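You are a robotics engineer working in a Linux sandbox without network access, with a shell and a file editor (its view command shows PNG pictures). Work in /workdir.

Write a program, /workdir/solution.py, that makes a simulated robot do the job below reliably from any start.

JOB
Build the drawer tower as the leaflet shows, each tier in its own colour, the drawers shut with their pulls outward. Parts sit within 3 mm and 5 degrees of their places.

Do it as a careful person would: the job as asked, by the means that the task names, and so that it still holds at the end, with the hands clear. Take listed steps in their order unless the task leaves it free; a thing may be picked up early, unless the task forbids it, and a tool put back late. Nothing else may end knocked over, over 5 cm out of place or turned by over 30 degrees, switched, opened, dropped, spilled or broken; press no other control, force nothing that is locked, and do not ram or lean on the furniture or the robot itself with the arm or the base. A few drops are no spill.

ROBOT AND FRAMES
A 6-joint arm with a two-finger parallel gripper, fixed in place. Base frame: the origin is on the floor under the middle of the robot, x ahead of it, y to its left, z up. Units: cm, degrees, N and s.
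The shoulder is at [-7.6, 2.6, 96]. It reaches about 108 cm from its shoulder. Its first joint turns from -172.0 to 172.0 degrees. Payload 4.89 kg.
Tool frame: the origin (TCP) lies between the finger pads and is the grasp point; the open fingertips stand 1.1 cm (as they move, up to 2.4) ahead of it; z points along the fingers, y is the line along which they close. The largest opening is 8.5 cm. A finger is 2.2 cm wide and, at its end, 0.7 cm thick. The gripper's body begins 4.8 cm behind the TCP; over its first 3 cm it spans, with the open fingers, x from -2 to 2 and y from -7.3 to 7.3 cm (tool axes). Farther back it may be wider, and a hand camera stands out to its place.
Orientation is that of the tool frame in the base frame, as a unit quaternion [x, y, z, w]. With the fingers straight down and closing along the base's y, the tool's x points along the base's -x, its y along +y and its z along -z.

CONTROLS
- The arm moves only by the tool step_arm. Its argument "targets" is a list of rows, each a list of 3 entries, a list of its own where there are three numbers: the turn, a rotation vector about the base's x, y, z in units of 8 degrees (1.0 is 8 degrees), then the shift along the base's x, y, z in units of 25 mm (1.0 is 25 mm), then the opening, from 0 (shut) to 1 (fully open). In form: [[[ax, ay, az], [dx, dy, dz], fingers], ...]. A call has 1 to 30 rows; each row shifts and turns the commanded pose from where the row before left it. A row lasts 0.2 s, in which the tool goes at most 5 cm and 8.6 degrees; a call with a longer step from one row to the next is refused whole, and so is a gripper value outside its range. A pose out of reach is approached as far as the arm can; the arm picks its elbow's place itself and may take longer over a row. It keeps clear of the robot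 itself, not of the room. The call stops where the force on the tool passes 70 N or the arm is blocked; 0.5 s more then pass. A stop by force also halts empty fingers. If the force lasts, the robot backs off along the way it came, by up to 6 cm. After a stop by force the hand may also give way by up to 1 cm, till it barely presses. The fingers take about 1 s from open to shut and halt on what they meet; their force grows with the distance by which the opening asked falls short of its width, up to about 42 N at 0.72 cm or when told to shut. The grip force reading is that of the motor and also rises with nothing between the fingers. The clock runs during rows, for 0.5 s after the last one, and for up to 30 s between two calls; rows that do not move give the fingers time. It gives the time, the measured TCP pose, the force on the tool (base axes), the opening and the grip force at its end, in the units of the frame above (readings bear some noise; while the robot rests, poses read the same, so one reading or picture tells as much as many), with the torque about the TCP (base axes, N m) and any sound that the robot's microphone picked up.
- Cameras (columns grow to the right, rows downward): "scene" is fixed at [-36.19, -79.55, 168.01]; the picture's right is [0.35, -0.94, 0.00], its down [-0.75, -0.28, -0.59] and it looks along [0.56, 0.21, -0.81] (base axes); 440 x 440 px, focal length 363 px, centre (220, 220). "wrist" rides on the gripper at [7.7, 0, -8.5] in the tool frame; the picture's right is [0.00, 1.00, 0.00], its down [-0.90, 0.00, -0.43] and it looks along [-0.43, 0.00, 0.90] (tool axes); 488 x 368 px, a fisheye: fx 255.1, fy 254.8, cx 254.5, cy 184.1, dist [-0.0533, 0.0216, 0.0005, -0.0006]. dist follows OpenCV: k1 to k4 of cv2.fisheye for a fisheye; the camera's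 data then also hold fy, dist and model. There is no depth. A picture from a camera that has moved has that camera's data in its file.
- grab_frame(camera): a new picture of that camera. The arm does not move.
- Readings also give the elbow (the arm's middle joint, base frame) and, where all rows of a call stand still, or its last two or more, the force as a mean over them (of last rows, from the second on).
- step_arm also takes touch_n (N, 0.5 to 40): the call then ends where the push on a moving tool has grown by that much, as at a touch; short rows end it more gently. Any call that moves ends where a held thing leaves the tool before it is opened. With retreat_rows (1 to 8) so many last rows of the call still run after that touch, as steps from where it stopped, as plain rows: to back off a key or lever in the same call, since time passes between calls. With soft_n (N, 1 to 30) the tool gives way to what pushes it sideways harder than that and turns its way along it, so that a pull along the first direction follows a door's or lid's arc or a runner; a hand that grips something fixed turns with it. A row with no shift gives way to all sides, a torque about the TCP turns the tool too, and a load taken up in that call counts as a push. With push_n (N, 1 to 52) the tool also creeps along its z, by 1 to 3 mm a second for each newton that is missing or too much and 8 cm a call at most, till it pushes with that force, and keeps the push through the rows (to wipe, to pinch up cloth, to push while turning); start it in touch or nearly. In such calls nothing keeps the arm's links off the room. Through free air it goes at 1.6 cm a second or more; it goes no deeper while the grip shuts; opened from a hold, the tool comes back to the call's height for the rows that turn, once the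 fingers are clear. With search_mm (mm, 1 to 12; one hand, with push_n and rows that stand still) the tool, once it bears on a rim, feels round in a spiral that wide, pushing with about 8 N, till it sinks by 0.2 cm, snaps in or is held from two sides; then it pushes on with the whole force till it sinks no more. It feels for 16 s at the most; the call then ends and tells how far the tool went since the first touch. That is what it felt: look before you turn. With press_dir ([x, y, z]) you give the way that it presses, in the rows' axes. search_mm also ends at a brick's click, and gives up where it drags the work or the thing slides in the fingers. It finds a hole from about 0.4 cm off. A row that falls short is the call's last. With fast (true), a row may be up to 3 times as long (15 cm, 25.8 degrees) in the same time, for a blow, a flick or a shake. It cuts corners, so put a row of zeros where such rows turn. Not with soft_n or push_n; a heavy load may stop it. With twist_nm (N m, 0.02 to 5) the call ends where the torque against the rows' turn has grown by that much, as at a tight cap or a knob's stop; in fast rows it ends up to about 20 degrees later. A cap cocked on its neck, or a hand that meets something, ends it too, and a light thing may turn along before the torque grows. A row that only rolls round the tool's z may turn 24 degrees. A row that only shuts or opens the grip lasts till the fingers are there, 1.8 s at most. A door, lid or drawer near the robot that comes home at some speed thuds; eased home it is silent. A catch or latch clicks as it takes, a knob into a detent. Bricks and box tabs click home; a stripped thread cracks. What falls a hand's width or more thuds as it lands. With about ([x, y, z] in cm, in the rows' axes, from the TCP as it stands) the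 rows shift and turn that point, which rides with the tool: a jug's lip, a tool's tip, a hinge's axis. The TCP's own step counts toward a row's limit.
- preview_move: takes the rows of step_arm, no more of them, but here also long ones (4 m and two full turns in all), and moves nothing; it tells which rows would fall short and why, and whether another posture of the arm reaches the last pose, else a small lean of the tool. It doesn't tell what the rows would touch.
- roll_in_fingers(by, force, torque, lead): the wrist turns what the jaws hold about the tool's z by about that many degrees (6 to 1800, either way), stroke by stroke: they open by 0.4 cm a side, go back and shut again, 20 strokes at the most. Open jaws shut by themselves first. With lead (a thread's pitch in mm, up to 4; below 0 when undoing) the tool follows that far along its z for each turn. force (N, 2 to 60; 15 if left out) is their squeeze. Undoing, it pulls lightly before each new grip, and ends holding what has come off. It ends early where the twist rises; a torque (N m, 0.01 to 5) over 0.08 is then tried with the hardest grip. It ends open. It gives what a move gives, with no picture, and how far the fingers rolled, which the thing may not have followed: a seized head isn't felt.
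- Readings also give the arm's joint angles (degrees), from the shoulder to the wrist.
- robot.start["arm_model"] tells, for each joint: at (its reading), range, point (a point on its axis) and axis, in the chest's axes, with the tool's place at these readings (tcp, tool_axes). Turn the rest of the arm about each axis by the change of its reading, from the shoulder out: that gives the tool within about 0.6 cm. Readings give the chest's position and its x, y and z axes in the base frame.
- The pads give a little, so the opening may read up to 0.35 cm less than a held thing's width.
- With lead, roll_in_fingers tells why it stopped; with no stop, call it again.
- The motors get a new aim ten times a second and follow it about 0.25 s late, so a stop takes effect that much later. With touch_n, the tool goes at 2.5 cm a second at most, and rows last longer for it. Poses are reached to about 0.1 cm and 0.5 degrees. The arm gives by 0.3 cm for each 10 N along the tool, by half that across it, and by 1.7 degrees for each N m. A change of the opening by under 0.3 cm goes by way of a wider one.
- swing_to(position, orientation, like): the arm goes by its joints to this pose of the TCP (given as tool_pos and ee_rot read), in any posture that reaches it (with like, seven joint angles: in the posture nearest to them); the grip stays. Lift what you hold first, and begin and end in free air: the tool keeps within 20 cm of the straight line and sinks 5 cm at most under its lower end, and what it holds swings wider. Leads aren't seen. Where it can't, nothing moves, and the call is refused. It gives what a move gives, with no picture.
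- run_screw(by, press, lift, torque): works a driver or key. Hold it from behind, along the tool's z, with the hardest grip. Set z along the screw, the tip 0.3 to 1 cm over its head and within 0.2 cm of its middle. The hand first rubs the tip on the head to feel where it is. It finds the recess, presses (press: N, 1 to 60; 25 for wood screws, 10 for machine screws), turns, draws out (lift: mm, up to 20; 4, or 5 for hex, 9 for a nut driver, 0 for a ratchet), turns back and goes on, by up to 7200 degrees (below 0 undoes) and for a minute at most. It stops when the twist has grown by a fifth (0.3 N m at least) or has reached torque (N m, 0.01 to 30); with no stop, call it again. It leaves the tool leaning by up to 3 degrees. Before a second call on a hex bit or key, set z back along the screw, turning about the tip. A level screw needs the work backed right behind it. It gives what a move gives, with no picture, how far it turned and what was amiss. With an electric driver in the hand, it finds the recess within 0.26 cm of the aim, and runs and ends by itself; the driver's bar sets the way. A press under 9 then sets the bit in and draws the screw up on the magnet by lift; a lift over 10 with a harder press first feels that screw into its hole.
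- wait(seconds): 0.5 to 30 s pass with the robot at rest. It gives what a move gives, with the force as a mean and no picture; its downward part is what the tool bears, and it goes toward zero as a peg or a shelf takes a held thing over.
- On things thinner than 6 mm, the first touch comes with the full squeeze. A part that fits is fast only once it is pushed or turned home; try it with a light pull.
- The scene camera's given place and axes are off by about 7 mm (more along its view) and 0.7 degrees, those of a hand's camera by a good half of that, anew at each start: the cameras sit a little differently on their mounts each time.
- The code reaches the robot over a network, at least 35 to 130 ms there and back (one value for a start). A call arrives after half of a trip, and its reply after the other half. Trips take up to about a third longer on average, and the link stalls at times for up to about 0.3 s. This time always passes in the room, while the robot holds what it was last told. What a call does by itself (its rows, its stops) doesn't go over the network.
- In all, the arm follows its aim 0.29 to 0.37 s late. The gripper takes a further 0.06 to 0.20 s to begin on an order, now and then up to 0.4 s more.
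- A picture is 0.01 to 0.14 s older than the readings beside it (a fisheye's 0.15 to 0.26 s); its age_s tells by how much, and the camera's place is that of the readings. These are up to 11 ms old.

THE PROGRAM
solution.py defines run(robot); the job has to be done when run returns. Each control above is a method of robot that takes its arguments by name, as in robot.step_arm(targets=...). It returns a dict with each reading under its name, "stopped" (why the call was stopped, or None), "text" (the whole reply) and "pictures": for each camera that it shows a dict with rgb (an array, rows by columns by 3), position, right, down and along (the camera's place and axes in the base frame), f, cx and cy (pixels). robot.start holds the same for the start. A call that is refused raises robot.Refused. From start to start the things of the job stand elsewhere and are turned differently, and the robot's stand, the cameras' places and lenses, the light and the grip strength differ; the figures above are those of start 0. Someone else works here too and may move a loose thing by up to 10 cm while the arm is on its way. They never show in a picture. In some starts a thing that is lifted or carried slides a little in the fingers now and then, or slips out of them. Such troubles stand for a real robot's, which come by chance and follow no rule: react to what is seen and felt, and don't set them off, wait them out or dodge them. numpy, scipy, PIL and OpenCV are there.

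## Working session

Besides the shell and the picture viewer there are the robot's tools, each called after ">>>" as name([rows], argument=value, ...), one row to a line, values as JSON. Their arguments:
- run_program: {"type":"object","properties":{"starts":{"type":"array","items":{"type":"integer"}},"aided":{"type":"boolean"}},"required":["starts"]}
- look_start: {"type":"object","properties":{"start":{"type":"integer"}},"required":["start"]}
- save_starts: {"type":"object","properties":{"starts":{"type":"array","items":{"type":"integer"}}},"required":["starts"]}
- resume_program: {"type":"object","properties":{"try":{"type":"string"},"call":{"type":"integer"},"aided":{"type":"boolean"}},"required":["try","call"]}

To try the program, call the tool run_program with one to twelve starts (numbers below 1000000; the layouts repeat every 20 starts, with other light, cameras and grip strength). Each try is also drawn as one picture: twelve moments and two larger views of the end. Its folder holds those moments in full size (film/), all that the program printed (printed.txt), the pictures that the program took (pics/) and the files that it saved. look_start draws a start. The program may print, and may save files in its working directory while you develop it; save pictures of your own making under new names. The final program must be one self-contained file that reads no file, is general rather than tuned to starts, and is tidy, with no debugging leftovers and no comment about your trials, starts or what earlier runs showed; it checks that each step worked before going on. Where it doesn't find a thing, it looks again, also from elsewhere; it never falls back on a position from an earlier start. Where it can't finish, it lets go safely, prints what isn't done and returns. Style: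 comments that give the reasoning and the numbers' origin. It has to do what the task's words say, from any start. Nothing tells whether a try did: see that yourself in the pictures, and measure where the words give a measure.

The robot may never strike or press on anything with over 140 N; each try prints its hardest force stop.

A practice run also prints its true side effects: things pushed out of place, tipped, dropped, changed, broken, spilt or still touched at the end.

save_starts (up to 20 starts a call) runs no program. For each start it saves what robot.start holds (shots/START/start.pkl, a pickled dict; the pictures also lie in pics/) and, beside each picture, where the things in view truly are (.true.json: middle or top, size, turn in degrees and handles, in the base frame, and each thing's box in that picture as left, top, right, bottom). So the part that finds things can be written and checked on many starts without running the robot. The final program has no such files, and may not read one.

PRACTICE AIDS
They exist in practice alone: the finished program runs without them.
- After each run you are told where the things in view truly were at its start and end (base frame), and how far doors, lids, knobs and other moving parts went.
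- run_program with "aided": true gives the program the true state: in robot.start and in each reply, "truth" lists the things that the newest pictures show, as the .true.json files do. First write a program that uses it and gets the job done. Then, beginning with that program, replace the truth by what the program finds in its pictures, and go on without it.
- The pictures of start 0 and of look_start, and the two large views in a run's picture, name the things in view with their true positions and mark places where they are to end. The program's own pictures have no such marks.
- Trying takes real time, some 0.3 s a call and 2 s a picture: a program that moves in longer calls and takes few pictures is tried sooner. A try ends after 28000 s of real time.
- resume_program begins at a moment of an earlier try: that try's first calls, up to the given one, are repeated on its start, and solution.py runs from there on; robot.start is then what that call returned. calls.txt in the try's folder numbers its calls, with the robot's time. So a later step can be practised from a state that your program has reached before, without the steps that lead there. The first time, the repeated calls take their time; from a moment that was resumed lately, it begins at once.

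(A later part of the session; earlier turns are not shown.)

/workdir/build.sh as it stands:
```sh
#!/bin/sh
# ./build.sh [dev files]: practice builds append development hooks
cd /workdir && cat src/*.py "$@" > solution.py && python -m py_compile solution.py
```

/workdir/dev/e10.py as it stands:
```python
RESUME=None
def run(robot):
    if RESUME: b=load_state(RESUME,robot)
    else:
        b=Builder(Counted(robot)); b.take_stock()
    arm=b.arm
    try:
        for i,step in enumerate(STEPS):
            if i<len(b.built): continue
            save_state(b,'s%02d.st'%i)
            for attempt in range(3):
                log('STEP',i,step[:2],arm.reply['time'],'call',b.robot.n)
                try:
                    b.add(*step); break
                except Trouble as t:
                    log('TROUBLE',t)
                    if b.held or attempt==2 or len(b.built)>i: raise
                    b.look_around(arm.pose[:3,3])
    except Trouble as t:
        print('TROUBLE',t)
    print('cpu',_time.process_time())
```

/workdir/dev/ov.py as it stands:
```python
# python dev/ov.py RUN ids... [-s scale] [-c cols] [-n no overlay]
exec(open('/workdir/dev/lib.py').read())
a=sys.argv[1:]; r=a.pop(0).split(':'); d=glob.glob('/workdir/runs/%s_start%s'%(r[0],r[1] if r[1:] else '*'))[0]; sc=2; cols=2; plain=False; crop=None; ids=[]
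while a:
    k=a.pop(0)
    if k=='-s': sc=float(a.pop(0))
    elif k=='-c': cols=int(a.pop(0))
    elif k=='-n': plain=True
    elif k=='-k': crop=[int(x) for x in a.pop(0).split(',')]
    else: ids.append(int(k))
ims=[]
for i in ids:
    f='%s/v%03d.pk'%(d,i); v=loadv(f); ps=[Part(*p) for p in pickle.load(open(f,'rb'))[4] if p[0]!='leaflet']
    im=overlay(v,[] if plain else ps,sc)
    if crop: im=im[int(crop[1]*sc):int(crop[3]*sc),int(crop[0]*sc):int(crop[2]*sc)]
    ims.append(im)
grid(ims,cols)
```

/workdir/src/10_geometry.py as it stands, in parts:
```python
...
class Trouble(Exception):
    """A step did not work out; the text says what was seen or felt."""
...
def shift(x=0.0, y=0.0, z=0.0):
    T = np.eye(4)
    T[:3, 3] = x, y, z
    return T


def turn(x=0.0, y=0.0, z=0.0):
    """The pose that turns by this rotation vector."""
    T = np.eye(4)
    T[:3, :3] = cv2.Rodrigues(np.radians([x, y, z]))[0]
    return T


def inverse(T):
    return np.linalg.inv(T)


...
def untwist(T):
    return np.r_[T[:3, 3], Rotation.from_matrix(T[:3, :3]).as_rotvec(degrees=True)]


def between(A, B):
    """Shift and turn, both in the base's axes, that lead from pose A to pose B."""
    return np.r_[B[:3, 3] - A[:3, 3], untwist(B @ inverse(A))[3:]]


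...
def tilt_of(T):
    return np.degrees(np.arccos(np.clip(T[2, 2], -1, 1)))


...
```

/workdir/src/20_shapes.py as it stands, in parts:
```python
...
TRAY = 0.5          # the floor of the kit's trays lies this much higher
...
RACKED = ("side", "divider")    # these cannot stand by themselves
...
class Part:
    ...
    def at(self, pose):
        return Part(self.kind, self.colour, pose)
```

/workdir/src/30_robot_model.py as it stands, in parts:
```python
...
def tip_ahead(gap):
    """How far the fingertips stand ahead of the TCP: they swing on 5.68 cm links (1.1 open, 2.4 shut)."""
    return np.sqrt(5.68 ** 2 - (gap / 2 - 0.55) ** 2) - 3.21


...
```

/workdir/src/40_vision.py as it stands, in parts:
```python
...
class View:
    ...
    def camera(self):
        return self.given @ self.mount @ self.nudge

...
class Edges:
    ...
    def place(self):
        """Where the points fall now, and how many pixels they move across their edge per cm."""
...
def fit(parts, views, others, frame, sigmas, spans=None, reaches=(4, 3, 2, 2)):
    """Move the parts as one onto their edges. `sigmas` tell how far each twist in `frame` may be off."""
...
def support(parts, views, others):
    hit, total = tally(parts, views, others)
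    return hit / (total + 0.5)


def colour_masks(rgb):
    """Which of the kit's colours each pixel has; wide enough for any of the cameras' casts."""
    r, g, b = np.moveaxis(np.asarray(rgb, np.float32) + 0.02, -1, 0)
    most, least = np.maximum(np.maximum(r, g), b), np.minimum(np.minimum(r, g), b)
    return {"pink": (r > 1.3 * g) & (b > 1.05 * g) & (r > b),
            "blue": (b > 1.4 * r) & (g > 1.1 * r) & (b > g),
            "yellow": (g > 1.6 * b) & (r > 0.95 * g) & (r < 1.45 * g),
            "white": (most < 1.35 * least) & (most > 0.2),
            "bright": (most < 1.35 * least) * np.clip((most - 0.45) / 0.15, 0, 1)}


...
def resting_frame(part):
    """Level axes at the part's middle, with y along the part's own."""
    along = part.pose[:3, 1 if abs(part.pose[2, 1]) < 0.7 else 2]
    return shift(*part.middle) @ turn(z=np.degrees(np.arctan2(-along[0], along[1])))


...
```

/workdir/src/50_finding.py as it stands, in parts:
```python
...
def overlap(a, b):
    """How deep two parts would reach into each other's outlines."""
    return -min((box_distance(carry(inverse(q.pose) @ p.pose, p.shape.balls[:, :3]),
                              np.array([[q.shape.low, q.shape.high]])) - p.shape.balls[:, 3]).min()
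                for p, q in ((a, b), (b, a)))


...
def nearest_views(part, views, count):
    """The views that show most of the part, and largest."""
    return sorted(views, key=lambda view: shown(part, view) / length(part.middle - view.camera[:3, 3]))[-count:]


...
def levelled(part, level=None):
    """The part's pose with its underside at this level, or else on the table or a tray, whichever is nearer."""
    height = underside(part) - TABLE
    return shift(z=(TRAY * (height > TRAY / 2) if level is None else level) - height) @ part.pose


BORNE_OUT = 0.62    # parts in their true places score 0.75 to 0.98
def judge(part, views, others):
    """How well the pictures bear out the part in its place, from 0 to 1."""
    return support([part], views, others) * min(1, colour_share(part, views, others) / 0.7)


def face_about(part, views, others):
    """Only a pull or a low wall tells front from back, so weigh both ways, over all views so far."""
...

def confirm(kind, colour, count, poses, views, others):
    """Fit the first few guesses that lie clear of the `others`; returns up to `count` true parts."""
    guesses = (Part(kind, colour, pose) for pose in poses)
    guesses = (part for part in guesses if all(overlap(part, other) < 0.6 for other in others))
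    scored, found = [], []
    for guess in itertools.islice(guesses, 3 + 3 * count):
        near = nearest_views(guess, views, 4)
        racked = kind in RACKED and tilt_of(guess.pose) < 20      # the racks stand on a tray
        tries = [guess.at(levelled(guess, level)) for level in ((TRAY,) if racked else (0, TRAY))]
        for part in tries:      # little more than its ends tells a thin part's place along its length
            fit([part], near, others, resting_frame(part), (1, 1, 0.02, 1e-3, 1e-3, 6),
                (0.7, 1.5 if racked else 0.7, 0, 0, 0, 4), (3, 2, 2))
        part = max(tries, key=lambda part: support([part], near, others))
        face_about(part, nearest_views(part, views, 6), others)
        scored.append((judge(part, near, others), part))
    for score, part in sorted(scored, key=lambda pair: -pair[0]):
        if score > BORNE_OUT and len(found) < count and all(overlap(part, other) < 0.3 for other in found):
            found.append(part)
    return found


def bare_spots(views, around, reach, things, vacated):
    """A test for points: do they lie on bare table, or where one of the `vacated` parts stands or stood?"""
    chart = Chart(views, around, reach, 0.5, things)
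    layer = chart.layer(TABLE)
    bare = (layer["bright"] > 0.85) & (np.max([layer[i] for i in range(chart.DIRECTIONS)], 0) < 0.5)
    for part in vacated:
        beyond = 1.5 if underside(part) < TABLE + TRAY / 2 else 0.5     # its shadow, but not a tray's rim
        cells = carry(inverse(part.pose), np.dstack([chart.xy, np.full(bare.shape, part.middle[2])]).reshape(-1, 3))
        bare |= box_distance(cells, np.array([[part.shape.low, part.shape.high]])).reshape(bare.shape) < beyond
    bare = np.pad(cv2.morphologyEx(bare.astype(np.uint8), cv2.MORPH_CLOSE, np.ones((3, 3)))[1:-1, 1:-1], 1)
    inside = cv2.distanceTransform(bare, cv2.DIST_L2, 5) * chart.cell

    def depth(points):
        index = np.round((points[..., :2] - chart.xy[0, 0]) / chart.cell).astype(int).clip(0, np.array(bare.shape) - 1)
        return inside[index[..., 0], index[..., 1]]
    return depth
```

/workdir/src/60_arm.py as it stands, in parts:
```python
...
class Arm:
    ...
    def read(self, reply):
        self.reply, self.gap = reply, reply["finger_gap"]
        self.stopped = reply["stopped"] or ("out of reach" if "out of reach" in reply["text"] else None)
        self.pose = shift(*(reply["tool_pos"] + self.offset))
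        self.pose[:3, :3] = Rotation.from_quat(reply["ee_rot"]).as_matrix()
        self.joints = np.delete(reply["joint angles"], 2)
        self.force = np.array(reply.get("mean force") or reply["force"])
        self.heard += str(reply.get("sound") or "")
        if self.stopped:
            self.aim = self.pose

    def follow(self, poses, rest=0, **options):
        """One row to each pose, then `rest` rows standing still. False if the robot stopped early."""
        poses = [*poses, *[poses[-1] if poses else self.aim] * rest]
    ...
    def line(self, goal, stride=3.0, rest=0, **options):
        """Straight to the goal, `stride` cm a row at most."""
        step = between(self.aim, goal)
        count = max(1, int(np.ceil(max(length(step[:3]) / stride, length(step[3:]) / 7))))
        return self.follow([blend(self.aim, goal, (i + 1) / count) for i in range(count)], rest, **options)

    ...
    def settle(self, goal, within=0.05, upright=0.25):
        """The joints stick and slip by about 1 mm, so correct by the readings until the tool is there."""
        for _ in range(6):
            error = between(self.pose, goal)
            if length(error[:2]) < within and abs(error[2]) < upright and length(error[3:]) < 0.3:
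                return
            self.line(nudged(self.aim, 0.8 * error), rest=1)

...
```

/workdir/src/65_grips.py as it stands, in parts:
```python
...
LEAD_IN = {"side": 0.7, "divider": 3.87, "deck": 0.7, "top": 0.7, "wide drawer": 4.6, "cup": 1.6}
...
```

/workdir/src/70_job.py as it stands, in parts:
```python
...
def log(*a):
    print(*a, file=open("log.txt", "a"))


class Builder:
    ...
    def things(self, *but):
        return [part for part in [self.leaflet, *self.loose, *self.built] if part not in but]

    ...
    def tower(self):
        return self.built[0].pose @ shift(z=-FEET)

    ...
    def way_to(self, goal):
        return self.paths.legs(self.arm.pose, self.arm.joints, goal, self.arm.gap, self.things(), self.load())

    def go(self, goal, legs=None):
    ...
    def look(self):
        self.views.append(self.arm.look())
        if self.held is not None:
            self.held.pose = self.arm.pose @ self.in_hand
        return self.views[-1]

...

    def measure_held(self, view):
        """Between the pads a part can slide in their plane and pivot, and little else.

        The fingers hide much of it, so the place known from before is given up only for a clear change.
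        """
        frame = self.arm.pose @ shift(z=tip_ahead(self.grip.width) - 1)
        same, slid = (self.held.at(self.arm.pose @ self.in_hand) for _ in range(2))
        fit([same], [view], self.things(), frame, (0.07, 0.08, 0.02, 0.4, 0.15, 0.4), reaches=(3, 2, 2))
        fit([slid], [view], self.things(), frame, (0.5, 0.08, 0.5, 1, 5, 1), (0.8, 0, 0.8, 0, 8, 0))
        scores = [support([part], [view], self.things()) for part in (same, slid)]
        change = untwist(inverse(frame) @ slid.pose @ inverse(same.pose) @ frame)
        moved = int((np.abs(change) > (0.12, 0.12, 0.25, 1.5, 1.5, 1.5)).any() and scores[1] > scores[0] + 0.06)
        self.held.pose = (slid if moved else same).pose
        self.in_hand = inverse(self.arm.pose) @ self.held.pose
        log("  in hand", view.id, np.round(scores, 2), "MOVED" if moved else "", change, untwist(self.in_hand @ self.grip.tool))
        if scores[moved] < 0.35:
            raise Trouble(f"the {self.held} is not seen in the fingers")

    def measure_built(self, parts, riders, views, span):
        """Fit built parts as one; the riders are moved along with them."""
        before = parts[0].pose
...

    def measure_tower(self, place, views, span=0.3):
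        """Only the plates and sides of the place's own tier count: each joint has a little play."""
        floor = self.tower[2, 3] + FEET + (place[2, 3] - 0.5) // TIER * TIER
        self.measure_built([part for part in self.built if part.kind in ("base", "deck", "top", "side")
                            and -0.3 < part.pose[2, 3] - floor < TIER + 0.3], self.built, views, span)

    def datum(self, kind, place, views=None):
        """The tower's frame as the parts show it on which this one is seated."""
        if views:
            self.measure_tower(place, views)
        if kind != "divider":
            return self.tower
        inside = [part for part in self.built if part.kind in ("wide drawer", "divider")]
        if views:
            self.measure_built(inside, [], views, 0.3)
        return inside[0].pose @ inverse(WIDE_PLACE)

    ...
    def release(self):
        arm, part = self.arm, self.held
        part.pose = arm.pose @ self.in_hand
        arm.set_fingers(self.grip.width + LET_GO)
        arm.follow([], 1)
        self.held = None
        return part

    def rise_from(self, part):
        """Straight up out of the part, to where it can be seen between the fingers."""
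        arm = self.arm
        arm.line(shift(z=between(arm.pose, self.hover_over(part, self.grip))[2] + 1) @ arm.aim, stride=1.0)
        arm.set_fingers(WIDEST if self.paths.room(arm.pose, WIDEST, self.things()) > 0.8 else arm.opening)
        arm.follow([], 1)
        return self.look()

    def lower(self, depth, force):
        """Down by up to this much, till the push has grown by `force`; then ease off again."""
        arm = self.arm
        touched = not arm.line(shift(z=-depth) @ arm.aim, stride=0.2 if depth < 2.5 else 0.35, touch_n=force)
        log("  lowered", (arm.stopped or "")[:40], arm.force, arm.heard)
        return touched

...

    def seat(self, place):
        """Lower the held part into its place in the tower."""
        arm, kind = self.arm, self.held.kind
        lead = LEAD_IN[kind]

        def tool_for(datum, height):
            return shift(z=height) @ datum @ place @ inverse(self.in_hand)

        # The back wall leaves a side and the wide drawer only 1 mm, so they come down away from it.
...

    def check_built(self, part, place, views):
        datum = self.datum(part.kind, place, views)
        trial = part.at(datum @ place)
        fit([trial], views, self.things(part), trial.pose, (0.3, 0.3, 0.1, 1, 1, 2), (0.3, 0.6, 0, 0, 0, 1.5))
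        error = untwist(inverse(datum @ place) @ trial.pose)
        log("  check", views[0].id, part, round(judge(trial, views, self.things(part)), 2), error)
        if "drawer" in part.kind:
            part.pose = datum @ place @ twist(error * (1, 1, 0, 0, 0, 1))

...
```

View /workdir/v/a.png

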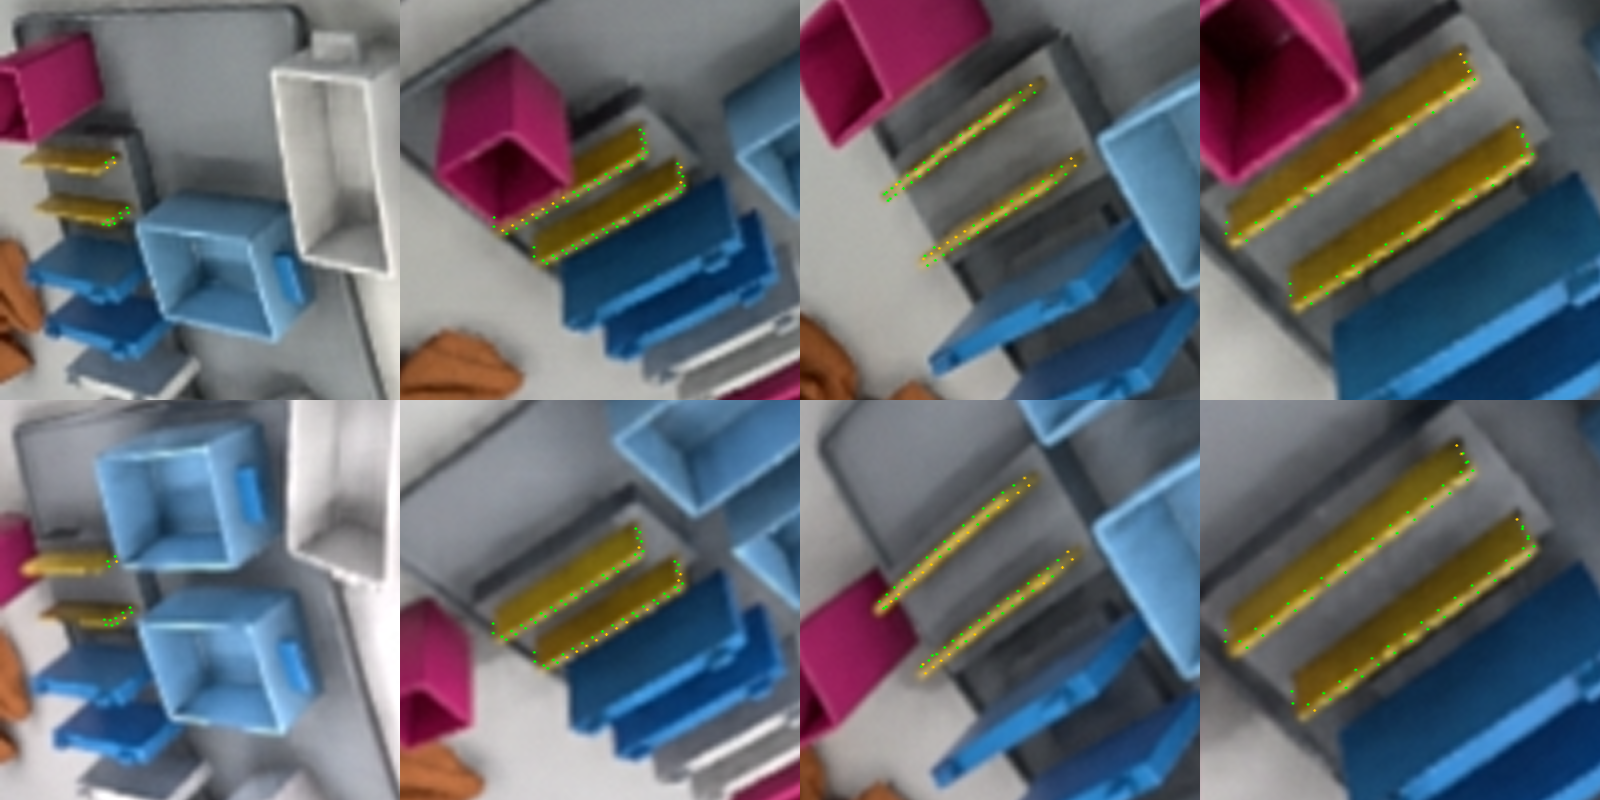

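```bash
cd /workdir && python - <<'E'
p='src/50_finding.py'; s=open(p).read()
old=s[s.index('def confirm'):s.index('def bare_spots')]
new='''def settled(guess, views, others):
    """The guess fitted to the views, on the table or on a tray, whichever they bear out better."""
    racked = guess.kind in RACKED and tilt_of(guess.pose) < 20      # the racks stand on a tray
    tries = [guess.at(levelled(guess, level)) for level in ((TRAY,) if racked else (0, TRAY))]
    for part in tries:      # the chart may take a thin part's lower edge for its upper one
        fit([part], views, others, resting_frame(part), (1, 1, 0.02, 1e-3, 1e-3, 6),
            (1.3 if racked else 0.7, 0.7, 0, 0, 0, 4), (3, 2, 2))
    return max(tries, key=lambda part: support([part], views, others))


def confirm(kind, colour, count, poses, views, others):
    """Fit the first few guesses that lie clear of the `others`; returns up to `count` true parts."""
    guesses = (Part(kind, colour, pose) for pose in poses)
    guesses = (part for part in guesses if all(overlap(part, other) < 0.6 for other in others))
    scored, found = [], []
    for guess in itertools.islice(guesses, 3 + 3 * count):
        near = nearest_views(guess, views, 4)
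        part = settled(guess, near, others)
        if judge(part, near, others) > 0.4:     # from nearer by, a second fit may get it right
            part = max(part, settled(part, near, others), key=lambda part: support([part], near, others))
            face_about(part, nearest_views(part, views, 6), others)
            scored.append((judge(part, near, others), part))
    for score, part in sorted(scored, key=lambda pair: -pair[0]):
        if score > BORNE_OUT and len(found) < count and all(overlap(part, other) < 0.3 for other in found):
            found.append(part)
    return found


'''
s=s.replace(old,new)
open(p,'w').write(s)
E
(python dev/t13.py 023_start15 023_start14 022_start12 010_start10  &  python dev/t13.py 012_start11 010_start13 010_start17 009_start0 009_start4; wait)
```

```text
012_start11 5 missing [] [] [(0.81, 'pink cup'), (0.86, 'white side'), (0.87, 'blue side')] [-0.01 -0.09 -0.66 -0.42  0.55 -0.25] 34
010_start13 5 missing [] [] [(0.85, 'pink side'), (0.86, 'pink wide drawer'), (0.87, 'blue side')] [ 0.15  0.38  0.06 -0.01  0.08  0.46] 36
010_start17 5 missing [] [] [(0.82, 'pink side'), (0.86, 'white side'), (0.87, 'pink side')] [-0.06 -0.11  0.12 -0.14 -0.04 -0.21] 38
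009_start0 ['deck', 'deck', 'top', 'wide drawer']
009_start4 ['base', 'deck', 'wide drawer']
023_start15 4 missing [] [] [(0.79, 'pink side'), (0.86, 'white small drawer'), (0.87, 'pink wide drawer')] [ 0.23  0.02 -0.57  0.26  0.29 -0.11] 36
023_start14 5 missing [] [('small drawer', array([-0.16, -0.14, -0.01]), 0)] [(0.75, 'white small drawer'), (0.78, 'white side'), (0.78, 'white small drawer')] [ 0.22  0.45  0.21  0.53 -0.13 -0.25] 38
022_start12 5 missing [] [] [(0.81, 'pink side'), (0.84, 'blue side'), (0.86, 'pink side')] [ 0.09 -0.12 -0.54 -0.43  0.18 -0.12] 39
010_start10 5 missing [] [('divider', array([-0.01,  0.2 ,  0.04]), 0), ('divider', array([ 2.99, -0.2 ,  0.04]), 0)] [(0.85, 'pink side'), (0.86, 'blue side'), (0.86, 'blue side')] [ 0.38 -0.36  0.6  -0.05  0.08 -0.3 ] 37
```

```bash
cd /workdir && python - <<'E'
p='src/40_vision.py'; s=open(p).read()
s=s.replace('''def colour_masks(rgb):''','''def track(parts, views, others, frame, steady, free, spans):
    """Fit parts that should not have moved, but may have; returns their support.

    A view that shows little of them can be fitted in many ways. So they are held near their known place
    (sigmas `steady`), unless a search (`free`, `spans`) finds a clearly other and clearly better one.
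    """
    same, moved = ([part.at(part.pose) for part in parts] for _ in range(2))
    fit(same, views, others, frame, steady, reaches=(3, 2, 2))
    fit(moved, views, others, frame, free, spans)
    scores = support(same, views, others), support(moved, views, others)
    change = untwist(inverse(frame) @ moved[0].pose @ inverse(same[0].pose) @ frame)
    clear = (np.abs(change) > (0.12, 0.12, 0.2, 1.2, 1.2, 1.2)).any() and scores[1] > scores[0] + 0.06
    log("  track", views[0].id, parts[0], np.round(scores, 2), untwist(inverse(frame) @ same[0].pose @ inverse(parts[0].pose) @ frame), "MOVED" if clear else "", change)
    for part, fitted in zip(parts, moved if clear else same):
        part.pose = fitted.pose
    return scores[int(clear)]


def colour_masks(rgb):''')
open(p,'w').write(s)

p='src/70_job.py'; s=open(p).read()
old=s[s.index('    def measure_held'):s.index('    def measure_tower')]
new='''    def measure_held(self, view):
        """Between the pads a part can slide in their plane and pivot, and little else."""
        frame = self.arm.pose @ shift(z=tip_ahead(self.grip.width) - 1)
        if track([self.held], [view], self.things(), frame, (0.07, 0.08, 0.03, 0.4, 0.2, 0.4),
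                 (0.5, 0.08, 0.5, 1, 5, 1), (0.8, 0, 0.8, 0, 8, 0)) < 0.35:
            raise Trouble(f"the {self.held} is not seen in the fingers")
        self.in_hand = inverse(self.arm.pose) @ self.held.pose

    def measure_built(self, parts, riders, views):
        """Fit built parts as one; the riders are moved along with them."""
        before = parts[0].pose
        others = self.things(*parts) + ([self.held] if self.held else [])
        if track(parts, views, others, before, (0.1, 0.1, 1e-3, 1e-3, 1e-3, 0.4),
                 (0.5, 0.5, 1e-3, 1e-3, 1e-3, 3), (0.6, 0.6, 0, 0, 0, 3)) < 0.5:
            raise Trouble(f"the {parts[0]} is not seen where it was built")
        for part in riders:
            if part not in parts:
                part.pose = parts[0].pose @ inverse(before) @ part.pose

'''
s=s.replace(old,new)
s=s.replace("def measure_tower(self, place, views, span=0.3):","def measure_tower(self, place, views):").replace("self.built, views, span)","self.built, views)").replace("self.measure_built(inside, [], views, 0.3)","self.measure_built(inside, [], views)")
old=s[s.index('    def seat(self, place):'):s.index('    def check_built')]
new='''    def sight(self, place):
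        """Bring the held part near its place and measure both in one picture, so that the camera's errors cancel."""
        kind = self.held.kind
        # A side would come within 1 mm of the back wall, so it keeps outboard while it is below its top.
        outboard = shift(0.6 * np.sign(place[0, 3]) if kind == "side" else 0)
        over = shift(z=LEAD_IN[kind] + 1.2) @ self.datum(kind, place) @ outboard @ place @ inverse(self.in_hand)
        # A plate would hide the tower, so it is held to the side that is away from the camera.
        hovers = [shift(*over[:2, 0] * -back, 1.5) @ over for back in (9, 6) if kind in ("deck", "top")]
        self.go(next((hover for hover in hovers if self.way_to(hover)), over))
        view = self.look()
        self.measure_held(view)
        datum = self.datum(kind, place, [view])
        if hovers:
            self.arm.line(shift(z=LEAD_IN[kind] + 1.2) @ datum @ place @ inverse(self.in_hand), stride=2.0)
        return datum

    def feel_in(self, goal):
        """Lower the held part to this pose. If it meets something on the way, raise it again and say False."""
        arm, kind = self.arm, self.held.kind
        # The wide drawer comes down 7 mm ahead of the back wall, and is slid back just above the floor.
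        back = 0.7 * goal[:3, 1] * (kind == "wide drawer")
        ready = shift(*-back) @ shift(z=LEAD_IN[kind] + 0.3) @ goal @ inverse(self.in_hand)
        arm.line(ready, stride=0.5, rest=1)
        arm.settle(ready)
        if not back.any():
            self.lower(LEAD_IN[kind] + 0.9, 4)
        elif not self.lower(LEAD_IN[kind] - 0.3, 2):
            arm.line(shift(*back) @ arm.aim, stride=0.15, rest=1, touch_n=2)
            self.lower(1.2, 3)
        error = untwist(inverse(goal) @ arm.pose @ self.in_hand)
        log("  seat", error, arm.gap, arm.heard)
        if error[2] < 0.35:     # half the length of a tab
            return True
        arm.line(shift(z=between(arm.pose, ready)[2] + 0.2) @ arm.aim, stride=0.5)
        return False

    def seat(self, place):
        """Put the held part into its place in the tower. The tabs' chamfers catch an error of 1.5 mm,
        so where it does not go in, places that far around are tried."""
        for radius, angles in ((0.15, (0, 180, 90, 270)), (0.2, (45, 225, 135, 315)), (0.32, range(0, 360, 45))):
            datum = self.sight(place)
            for aside in [(0, 0), *[radius * turn(z=angle)[:2, 0] for angle in angles]]:
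                if self.feel_in(datum @ shift(*aside) @ place):
                    part = self.release()
                    part.pose = datum @ place
                    self.built.append(part)
                    return self.check_built(part, place, [self.rise_from(part)])
        raise Trouble(f"the {self.held} does not go into its place")

'''
s=s.replace(old,new)
s=s.replace('''        log("  lowered", (arm.stopped or "")[:40], arm.force, arm.heard)
''','')
s=s.replace('''round(judge(trial, views, self.things(part)), 2), error)''','''round(support([trial], views, self.things(part)), 2), error)''')
open(p,'w').write(s)

p='src/60_arm.py'; s=open(p).read()
s=s.replace('''        if self.stopped:
            self.aim = self.pose

    def follow''','''        if self.stopped:
            self.aim = self.pose
            if "as much as was asked" not in self.stopped: log("  STOPPED", reply["text"][:600], list(reply))

    def follow''')
open(p,'w').write(s)
E
./build.sh dev/hook.py dev/e10.py
```

```text
(no output)
```

>>> run_program(starts=[12,14,15,16])

```text
start 12: the program ran to its end; ended at 939 s after 539 calls; force stops 0; side effects: none; picture: runs/024_start12/film.png
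truly, at the start (base frame, cm): tower base middle [46.6, -62.6, 77.8], turned -132.0 degrees; side panel middle [29.5, -87.5, 78.6], turned 135.0 degrees; side panel middle [26.9, -84.9, 78.6], turned 135.0 degrees; wide drawer middle [63.2, -43.6, 77.6], turned -50.0 degrees; divider middle [14.4, -72.3, 77.3], turned 135.0 degrees; divider middle [12.2, -70.2, 77.3], turned 135.0 degrees; deck middle [62.1, -22.0, 78.2], turned -50.0 degrees; side panel middle [24.4, -82.4, 78.6], turned 135.0 degrees; side panel middle [21.8, -79.8, 78.6], turned 135.0 degrees; small drawer middle [37.1, -77.2, 77.6], turned 135.0 degrees; small drawer middle [29.2, -70.1, 77.6], turned -125.0 degrees; deck middle [73.3, -35.1, 78.2], turned -50.0 degrees; side panel middle [19.3, -77.3, 78.6], turned 135.0 degrees; side panel middle [16.8, -74.7, 78.6], turned 135.0 degrees; small drawer middle [18.7, -62.4, 77.6], turned -126.0 degrees; small drawer middle [29.8, -46.3, 77.1], turned 178.0 degrees
truly, at the end (base frame, cm): tower base middle [49.7, -57.2, 77.8], turned -143.0 degrees; side panel middle [44.6, -61.2, 78.3], turned -142.0 degrees; side panel middle [54.9, -53.3, 78.3], turned -143.0 degrees; wide drawer middle [49.2, -56.6, 78.1], turned -142.0 degrees; deck middle [49.8, -57.3, 83.3], turned -142.0 degrees; side panel middle [44.6, -61.3, 83.7], turned -142.0 degrees; side panel middle [54.9, -53.3, 83.7], turned -142.0 degrees; small drawer middle [46.8, -58.5, 83.5], turned -143.0 degrees; small drawer middle [51.8, -54.8, 83.5], turned -143.0 degrees; deck middle [49.8, -57.3, 88.7], turned -142.0 degrees; side panel middle [44.6, -61.4, 89.1], turned -142.0 degrees; side panel middle [54.9, -53.3, 89.1], turned -142.0 degrees; small drawer middle [46.9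, -58.6, 88.9], turned -142.0 degrees; small drawer middle [51.7, -54.8, 88.9], turned -142.0 degrees; tower lid middle [49.8, -57.3, 92.6], turned -142.0 degrees; pen cup middle [48.6, -60.9, 95.3], turned -52.0 degrees
cpu 99.518353341

start 14: the program ran to its end; ended at 768 s after 441 calls; force stops 0; side effects: none; picture: runs/024_start14/film.png
truly, at the start (base frame, cm): tower base middle [40.4, -53.1, 77.8], turned 108.0 degrees; side panel middle [24.8, -83.4, 78.6], turned 136.0 degrees; side panel middle [22.3, -80.9, 78.6], turned 136.0 degrees; wide drawer middle [59.9, -42.4, 77.6], turned -49.0 degrees; divider middle [9.5, -68.6, 77.3], turned 136.0 degrees; divider middle [7.3, -66.5, 77.3], turned 136.0 degrees; deck middle [58.6, -20.8, 78.2], turned -49.0 degrees; side panel middle [19.7, -78.4, 78.6], turned 136.0 degrees; side panel middle [17.1, -75.9, 78.6], turned 136.0 degrees; small drawer middle [32.3, -73.0, 77.6], turned 136.0 degrees; small drawer middle [29.0, -41.1, 77.1], turned -112.0 degrees; deck middle [69.9, -33.8, 78.2], turned -49.0 degrees; side panel middle [14.5, -73.4, 78.6], turned 136.0 degrees; side panel middle [11.9, -70.9, 78.6], turned 136.0 degrees; small drawer middle [19.9, -61.1, 77.6], turned 136.0 degrees; small drawer middle [13.7, -55.1, 77.6], turned 136.0 degrees
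truly, at the end (base frame, cm): tower base middle [45.5, -55.7, 77.8], turned -144.0 degrees; side panel middle [40.2, -59.5, 78.3], turned -144.0 degrees; side panel middle [50.8, -51.8, 78.3], turned -144.0 degrees; wide drawer middle [45.0, -54.9, 78.1], turned -144.0 degrees; deck middle [45.5, -55.7, 83.3], turned -144.0 degrees; side panel middle [40.1, -59.6, 83.7], turned -145.0 degrees; side panel middle [50.8, -51.9, 83.7], turned -144.0 degrees; small drawer middle [58.7, -21.0, 77.6], turned -112.0 degrees; small drawer middle [47.4, -53.2, 83.5], turned -144.0 degrees; deck middle [45.4, -55.7, 88.7], turned -144.0 degrees; side panel middle [40.1, -59.5, 89.1], turned -145.0 degrees; side panel middle [50.7, -51.9, 89.1], turned -144.0 degrees; small drawer middle [19.9, -61.1, 77.6], turned 136.0 degrees; small drawer middle [13.7, -55.1, 77.6], turned 136.0 degrees; tower lid middle [45.4, -55.7, 92.6], turned -144.0 degrees; pen cup middle [25.0, -66.5, 78.6], turned -134.0 degrees
TROUBLE the white small drawer is not seen in the fingers
cpu 91.473105406

start 15: the program ran to its end; ended at 236 s after 114 calls; force stops 0; side effects: none; picture: runs/024_start15/film.png
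truly, at the start (base frame, cm): tower base middle [45.1, -67.2, 77.8], turned 58.0 degrees; side panel middle [26.5, -96.1, 78.6], turned 131.0 degrees; side panel middle [24.1, -93.4, 78.6], turned 131.0 degrees; wide drawer middle [59.7, -52.4, 77.6], turned -45.0 degrees; divider middle [12.5, -79.9, 77.3], turned 131.0 degrees; divider middle [10.5, -77.7, 77.3], turned 131.0 degrees; deck middle [56.9, -31.0, 78.2], turned -45.0 degrees; side panel middle [21.8, -90.7, 78.6], turned 131.0 degrees; side panel middle [19.4, -88.0, 78.6], turned 131.0 degrees; small drawer middle [34.0, -84.0, 77.6], turned 67.0 degrees; small drawer middle [26.7, -61.5, 77.1], turned -143.0 degrees; deck middle [69.0, -43.2, 78.2], turned -45.0 degrees; side panel middle [17.1, -85.2, 78.6], turned 131.0 degrees; side panel middle [14.7, -82.5, 78.6], turned 131.0 degrees; small drawer middle [23.6, -73.4, 77.6], turned 131.0 degrees; small drawer middle [33.5, -49.1, 77.1], turned 166.0 degrees
truly, at the end (base frame, cm): tower base middle [46.6, -66.7, 77.8], turned -133.0 degrees; side panel middle [42.1, -71.5, 78.3], turned -133.0 degrees; side panel middle [51.0, -62.0, 78.3], turned -134.0 degrees; wide drawer middle [59.3, -52.7, 77.6], turned -46.0 degrees; divider middle [12.5, -79.9, 77.3], turned 131.0 degrees; divider middle [10.5, -77.7, 77.3], turned 131.0 degrees; deck middle [56.9, -31.0, 78.2], turned -45.0 degrees; side panel middle [21.8, -90.7, 78.6], turned 131.0 degrees; side panel middle [19.4, -88.0, 78.6], turned 131.0 degrees; small drawer middle [34.0, -84.0, 77.6], turned 67.0 degrees; small drawer middle [26.7, -61.5, 77.1], turned -143.0 degrees; deck middle [69.0, -43.2, 78.2], turned -45.0 degrees; side panel middle [17.1, -85.2, 78.6], turned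 131.0 degrees; side panel middle [14.7, -82.5, 78.6], turned 131.0 degrees; small drawer middle [23.6, -73.4, 77.6], turned 131.0 degrees; small drawer middle [33.5, -49.1, 77.1], turned 166.0 degrees
TROUBLE the pink wide drawer is not seen in the fingers
cpu 56.567270112

start 16: the program crashed; ended at 0 s after 0 calls; force stops 0; side effects: none; picture: runs/024_start16/film.png
truly, at the start (base frame, cm): tower base middle [35.6, -57.3, 77.8], turned -8.0 degrees; side panel middle [25.9, -91.0, 78.6], turned 135.0 degrees; side panel middle [23.4, -88.5, 78.6], turned 135.0 degrees; wide drawer middle [61.0, -48.3, 77.6], turned -47.0 degrees; divider middle [10.8, -75.9, 77.3], turned 135.0 degrees; divider middle [8.7, -73.8, 77.3], turned 135.0 degrees; deck middle [58.8, -26.7, 78.2], turned -47.0 degrees; side panel middle [20.8, -85.9, 78.6], turned 135.0 degrees; side panel middle [18.3, -83.4, 78.6], turned 135.0 degrees; small drawer middle [52.8, -64.8, 77.1], turned -79.0 degrees; small drawer middle [27.5, -74.6, 77.6], turned 135.0 degrees; deck middle [70.6, -39.2, 78.2], turned -47.0 degrees; side panel middle [15.8, -80.8, 78.6], turned 135.0 degrees; side panel middle [13.2, -78.3, 78.6], turned 135.0 degrees; small drawer middle [21.4, -68.6, 77.6], turned 135.0 degrees; small drawer middle [15.3, -62.5, 77.6], turned 135.0 degrees
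truly, at the end (base frame, cm): tower base middle [35.6, -57.3, 77.8], turned -8.0 degrees; side panel middle [25.9, -91.0, 78.6], turned 135.0 degrees; side panel middle [23.4, -88.5, 78.6], turned 135.0 degrees; wide drawer middle [61.0, -48.3, 77.6], turned -47.0 degrees; divider middle [10.8, -75.9, 77.3], turned 135.0 degrees; divider middle [8.7, -73.8, 77.3], turned 135.0 degrees; deck middle [58.8, -26.7, 78.2], turned -47.0 degrees; side panel middle [20.8, -85.9, 78.6], turned 135.0 degrees; side panel middle [18.3, -83.4, 78.6], turned 135.0 degrees; small drawer middle [52.8, -64.8, 77.1], turned -79.0 degrees; small drawer middle [27.5, -74.6, 77.6], turned 135.0 degrees; deck middle [70.6, -39.2, 78.2], turned -47.0 degrees; side panel middle [15.8, -80.8, 78.6], turned 135.0 degrees; side panel middle [13.2, -78.3, 78.6], turned 135.0 degrees; small drawer middle [21.4, -68.6, 77.6], turned 135.0 degrees; small drawer middle [15.3, -62.5, 77.6], turned 135.0 degrees
Traceback (most recent call last):
  File "solution.py", line 1694, in run
    b=Builder(Counted(robot)); b.take_stock()
                               ~~~~~~~~~~~~^^
  File "solution.py", line 1322, in take_stock
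    for part in self.review(self.calibrate_camera(views)):
                            ~~~~~~~~~~~~~~~~~~~~~^^^^^^^
  File "solution.py", line 1281, in calibrate_camera
    calibrate(self.loose, views, (6, 5, 4, 3, 2), 2)
    ~~~~~~~~~^^^^^^^^^^^^^^^^^^^^^^^^^^^^^^^^^^^^^^^
  File "solution.py", line 660, in calibrate
    mount, size = views[0].mount, 6 + 6 * (len(parts) + len(views))
                  ~~~~~^^^
IndexError: list index out of range
```

View /workdir/runs/024_start12/film.png

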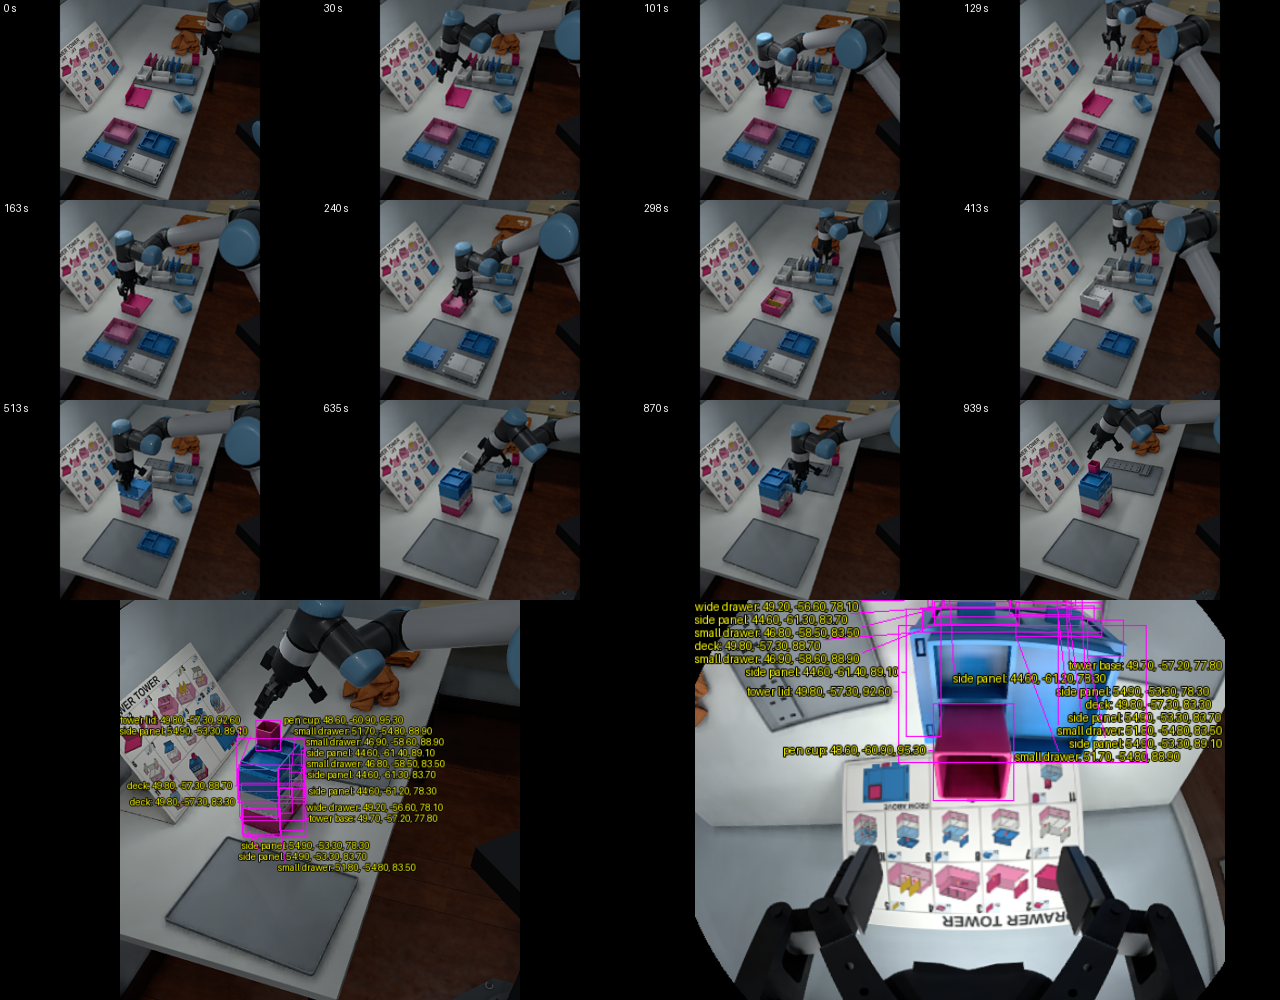

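```bash
cd /workdir; grep -A200 'STEP 13' runs/024_start12/log.txt | grep -v 'gripped\|lifted' | cut -c1-150; echo; grep -c 'seat' runs/024_start1[24]/log.txt; grep 'STOPPED\|MOVED\|TROUBLE' runs/024*/log.txt | cut -c1-420
```

```text
STEP 13 ('small drawer', 'white') 612.5 call 354
plan white small drawer 1.5 [-86.57  41.19  90.91 138.36  82.18 -51.14] [-61.92  32.34  97.18 139.39  88.35  -9.38]
  refit 65 white small drawer 0.83 20.7 [ 0.07  0.04  0.02 -0.   -0.    0.39]
  track 66 white small drawer [0.62 0.76] [ 0.01  0.05  0.03 -0.09  0.1   0.2 ]  [-0.05  0.    0.14  0.08 -0.72  0.2 ]
  track 67 white deck [0.68 0.67] [ 0.02 -0.01 -0.   -0.    0.   -0.51]  [ 0.02 -0.   -0.    0.   -0.   -0.31]
  track 68 white small drawer [0.78 0.82] [ 0.02 -0.02  0.04  0.04 -0.29  0.16]  [-0.03 -0.    0.04  0.04 -0.39 -0.03]
  settled [ 0.04  0.01  0.01  0.12  0.11 -0.22]
  slid True [-0.01 -8.34  0.19 -0.31  0.03 -0.22] [ 0.2  0.2 -0.8]
  slid True [-0.06 -3.24  0.2  -0.31  0.03 -0.22] [-0.8 -0.2 -0.9]
  pushed None [ 0.49  0.13 -0.07  0.22 -0.01 -0.12] [-0.7 -0.2 -0.1]
  pushed  0.07028546819168052 [-0.2 -1.  -1.1] 
  track 69 white deck [0.72 0.71] [-0.05  0.05  0.   -0.   -0.    0.18]  [-0.    0.   -0.    0.    0.    0.06]
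  check 69 white small drawer 0.79 [ 0.02  0.1   0.01 -0.41  0.3  -0.45]
STEP 14 ('small drawer', 'white') 670.4 call 386
place 545 -13.0 [ 62. -23.] -113
  refit 70 white small drawer 0.88 10.9 [ 0.12 -0.06  0.03 -0.    0.    0.29]
  track 71 white small drawer [0.74 0.71] [-0.03  0.02 -0.   -0.2  -0.23  0.03]  [-0.02  0.   -0.01 -0.42 -0.45 -0.01]
  refit 72 white small drawer 0.91 13.6 [-0.03 -0.03  0.03  0.   -0.   -0.11]
plan white small drawer 1.5 [-36.89  28.78 116.23 154.71  87.55 -14.05] [-67.37  32.35  97.1  139.13  87.48 -14.43]
  refit 73 white small drawer 0.84 21.6 [-0.02  0.03  0.02 -0.   -0.    0.02]
  track 74 white small drawer [0.62 0.65] [ 0.01 -0.01  0.01  0.05 -0.26 -0.28]  [-0.03 -0.    0.03  0.06 -0.34 -0.04]
  track 75 white deck [0.75 0.75] [ 0.04 -0.02 -0.    0.   -0.   -0.07]  [ 0.01 -0.    0.   -0.   -0.   -0.07]
  track 76 white small drawer [0.81 0.64] [-0.08  0.07  0.03  0.04 -0.27 -0.12]  [ 0.03 -0.04 -0.06 -0.34 -0.54 -0.09]
  settled [-0.02  0.01  0.02  0.06  0.24 -0.  ]
  slid True [ 0.05 -8.27  0.24 -0.19 -0.15 -0.  ] [-0.2 -0.6 -1.5]
  slid True [-0.02 -3.21  0.26  0.06  0.11 -0.08] [-0.7 -0.1 -0.5]
  pushed None [ 0.48  0.12 -0.04  0.28  0.25  0.24] [0.  0.1 1. ]
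  pushed  0.02102346241124983 [-1.3  0.1  0.1] 
  track 77 white deck [0.71 0.7 ] [ 0.02  0.06  0.    0.    0.   -0.14]  [-0.    0.01  0.   -0.   -0.    0.11]
  check 77 white small drawer 0.79 [-0.03  0.06  0.01  0.18 -0.26  0.04]
STEP 15 ('small drawer', 'blue') 773.4 call 439
plan blue small drawer 0.5 [-76.92  22.79 123.73 146.52  90.    15.19] [-61.26  32.12  84.73 116.86  90.    -8.32]
  refit 78 blue small drawer 0.88 23.0 [ 0.05 -0.    0.01 -0.   -0.    0.23]
  track 79 blue small drawer [0.53 0.66] [-0.03  0.03 -0.01 -0.09 -0.14  0.03] MOVED [-0.13  0.02  0.09  0.43 -0.95  0.34]
  track 80 blue deck [0.87 0.88] [ 0.03 -0.   -0.    0.   -0.    0.72]  [-0.01 -0.   -0.    0.    0.    0.21]
  track 81 blue small drawer [0.66 0.65] [ 0.03 -0.04 -0.04 -0.42 -0.05  0.03]  [ 0.04 -0.01 -0.05 -0.19  0.07 -0.09]
  settled [-0.03  0.01  0.02 -0.14  0.17  0.22]
  slid True [-0.03 -8.46  0.29  0.   -0.22  0.22] [-0.3  0.4  0. ]
  slid True [-0.05 -3.9   0.24  0.   -0.22  0.22] [-0.3 -0.1 -0.7]
  pushed None [ 0.47  0.22 -0.07  0.06 -0.01 -0.03] [ 0.   0.3 -0.6]
  pushed  -0.015239443674977796 [0.3 0.6 0.4] 
  track 82 blue deck [0.9 0.9] [-0.04  0.02 -0.    0.   -0.    0.22]  [-0.    0.   -0.    0.    0.    0.04]
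  check 82 blue small drawer 0.82 [ 0.08 -0.02  0.03  0.17  0.41 -0.41]
STEP 16 ('small drawer', 'blue') 832.2 call 475
plan blue small drawer 0.5 [-92.59  33.44 103.13 136.57  90.   -56.48] [-66.45  32.16  84.67 116.83  90.   -14.44]
  refit 83 blue small drawer 0.84 15.2 [ 0.02 -0.    0.01  0.   -0.    0.1 ]
  track 84 blue small drawer [0.66 0.65] [-0.01  0.03  0.02 -0.18 -0.2   0.1 ]  [-0.03  0.    0.03  0.06 -0.29  0.01]
  track 85 blue deck [0.87 0.87] [ 0.01 -0.04 -0.   -0.    0.   -0.16]  [ 0.   -0.01  0.   -0.   -0.   -0.07]
  track 86 blue small drawer [0.65 0.69] [-0.04 -0.01 -0.01 -0.27 -0.29  0.24]  [-0.03 -0.    0.   -0.1  -0.57  0.01]
  settled [ 0.02  0.06 -0.    0.13  0.38 -0.28]
  slid True [-0.07 -8.44  0.22 -0.18 -0.27 -0.28] [ 0.  -0.1 -0.6]
  slid True [-0.12 -3.83  0.16 -0.34 -0.22 -0.28] [ 0.4  0.4 -0.9]
  pushed None [ 0.39  0.37 -0.    0.07  0.25 -0.02] [ 0.   0.6 -0.2]
  pushed  0.09462193123968163 [-1.2  0.4  1.1] 
  track 87 blue deck [0.89 0.89] [-0.02  0.06 -0.   -0.   -0.    0.24]  [-0.    0.   -0.    0.    0.    0.04]
  check 87 blue small drawer 0.79 [-0.03  0.09 -0.01  0.83 -0.26 -0.48]
STEP 17 ('cup', 'pink') 892.3 call 511
plan pink cup 3.0 [-92.69  57.07  55.48  98.8  116.93 118.37] [-68.46  24.47  97.31 150.73  81.81 -14.43]
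  refit 88 pink cup 0.66 0.0 [-0.02  0.08  0.    0.   -0.    1.78]
  track 89 pink cup [0.77 0.83] [-0.01  0.01 -0.01 -0.03 -0.02  0.13] MOVED [ 0.14  0.01 -0.22 -0.49 -1.73 -0.22]
  track 90 pink cup [0.8  0.81] [ 0.02 -0.01  0.   -0.12  0.01 -0.05]  [ 0.03  0.01  0.03 -0.04 -1.06 -0.18]
  track 90 blue top [0.87 0.87] [-0.01 -0.05  0.   -0.    0.    0.14]  [-0.   -0.   -0.   -0.   -0.    0.01]
  seat [-0.01  0.01  0.23  0.3  -0.03  0.06] 4.22 
  track 91 blue top [0.87 0.87] [-0.03 -0.01 -0.   -0.   -0.   -0.04]  [-0. -0.  0. -0.  0. -0.]
  check 91 pink cup 0.75 [-0.09  0.05 -0.03  0.54  1.31 -0.51]

runs/024_start12/log.txt:13
runs/024_start14/log.txt:13
runs/024_start12/log.txt:  track 79 blue small drawer [0.53 0.66] [-0.03  0.03 -0.01 -0.09 -0.14  0.03] MOVED [-0.13  0.02  0.09  0.43 -0.95  0.34]
runs/024_start12/log.txt:  track 89 pink cup [0.77 0.83] [-0.01  0.01 -0.01 -0.03 -0.02  0.13] MOVED [ 0.14  0.01 -0.22 -0.49 -1.73 -0.22]
runs/024_start14/log.txt:  track 19 pink side [0.32 0.54] [ 0.03  0.01  0.01 -0.1  -0.01 -0.25] MOVED [-0.04 -0.    0.58  0.28 -0.3   0.1 ]
runs/024_start14/log.txt:  track 23 pink side [0.52 0.59] [-0.01  0.04  0.01 -0.18  0.03  0.21] MOVED [-0.02  0.    0.36 -0.23 -0.03 -0.07]
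runs/024_start14/log.txt:  STOPPED time: 755.8
runs/024_start14/log.txt:  track 74 white small drawer [0.21 0.39] [ 0.1  -0.    0.01  0.    0.02 -0.02] MOVED [ 0.28 -0.04 -0.29 -0.14 -5.24  0.03]
runs/024_start14/log.txt:  track 76 white small drawer [0.06 0.15] [-0.02  0.   -0.   -0.01  0.01  0.01] MOVED [-0.68 -0.05 -0.27 -0.08  5.13 -0.29]
runs/024_start14/log.txt:TROUBLE the white small drawer is not seen in the fingers
runs/024_start15/log.txt:  STOPPED time: 229.3
runs/024_start15/log.txt:  track 26 pink wide drawer [0.32 0.38] [-0.02 -0.03 -0.   -0.37 -0.06  0.03] MOVED [ 0.45 -0.02 -0.24 -0.57 -8.72 -0.07]
runs/024_start15/log.txt:  track 27 pink wide drawer [0.15 0.22] [ 0.02 -0.07  0.    0.05  0.02 -0.1 ] MOVED [ 0.26 -0.05  0.32  0.2  -4.85  0.33]
runs/024_start15/log.txt:TROUBLE the pink wide drawer is not seen in the fingers
```

```bash
cd /workdir && grep -B4 -A16 STOPPED runs/024_start15/log.txt | cut -c1-330; grep -B3 -A3 STOPPED runs/024_start14/log.txt | cut -c1-250;  grep -A12 'STOPPED' runs/024_start14/log.txt | tail -6 | cut -c1-200; python dev/ov.py 024:15 25 26 -s 1.6; cp v/a.png v/b.png;  python dev/ov.py 024:14 73 74 -s 1.6; python -c "
import cv2,numpy as np
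cv2.imwrite('v/a.png',np.vstack([cv2.imread('v/b.png'),cv2.imread('v/a.png')]))"
```

```text
STEP 3 ('wide drawer', 'pink') 212.8 call 100
plan pink wide drawer 0.0 [-57.58  45.87  75.78 121.65  90.   -12.39] [-70.11  43.67  79.1  122.77  90.    63.25]
  refit 25 pink wide drawer 0.9 21.4 [ 0.03  0.04  0.03  0.   -0.   -0.26]
  gripped 0.27 28.2 [ 0.   -0.09  0.22] [-0.01  0.09  0.04  0.04  0.11 -0.08]
  STOPPED time: 229.3
tool_pos: [56.84, -55.16, 83.84]
ee_rot: [0.387, 0.922, 0.0, 0.001]
force: [-0.1, 0.3, 0.8]
mean force: [-0.27, 0.33, 0.08]
torque: [-0.01, -0.03, 0.04]
finger_gap: 0.01
finger_force: 26.6
joint angles: [-57.6, 43.6, 0.0, 74.9, 118.6, 90.0, -12.0]
elbow: [22.22, -24.57, 127.0]
joints allow a turn about the tool's z of: [180.0, -160.0]
chest position: [-0.0, -0.0, 96.0]
chest axes: [[1.0, 0.0, 0.0], [0.0, 1.0, 0.0], [0.0, 0.0, 1.0]]
stopped in row 5: the held thing left the tool; the commanded pose is now the measured one ['stopped', 'text', 'time', 'tool_pos', 'ee_rot', 'force', 'mean force', 'torque', 'finger_gap', 'finger_force', 'joint angles', 'elbow', "joints allow a turn about the tool's z of", 'chest position', 'chest axes', 'stopped in row 5', 'pic
  lifted 0.01 [-0.27  0.33  0.08] stopped in row 5: the held thing left the tool; the commanded pose is now the measured one 
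  track 26 pink wide drawer [0.32 0.38] [-0.02 -0.03 -0.   -0.37 -0.06  0.03] MOVED [ 0.45 -0.02 -0.24 -0.57 -8.72 -0.07]
  track 27 pink wide drawer [0.15 0.22] [ 0.02 -0.07  0.    0.05  0.02 -0.1 ] MOVED [ 0.26 -0.05  0.32  0.2  -4.85  0.33]
plan white small drawer 1.5 [-37.16  25.15 123.12 157.93  87.38 -15.06] [-70.51  28.35 104.01 141.97  87.24 -15.85]
  refit 73 white small drawer 0.84 18.1 [-0.    0.    0.02  0.    0.    0.04]
  gripped 5.8 25.3 [-0.16  0.04  0.07] [-0.08 -0.05 -0.05  0.17 -0.09  0.17]
  STOPPED time: 755.8
tool_pos: [56.72, -20.27, 81.98]
ee_rot: [0.188, 0.978, -0.016, 0.085]
force: [0.1, 0.2, 0.1]
finger_force: 20.0
joint angles: [-37.2, 21.2, 0.0, 122.1, 152.9, 87.4, -15.3]
elbow: [18.6, -8.93, 135.59]
joints allow a turn about the tool's z of: [190.0, -160.0]
chest position: [0.01, 0.01, 96.01]
chest axes: [[1.0, 0.0, 0.0], [0.0, 1.0, 0.0], [0.0, 0.0, 1.0]]
```

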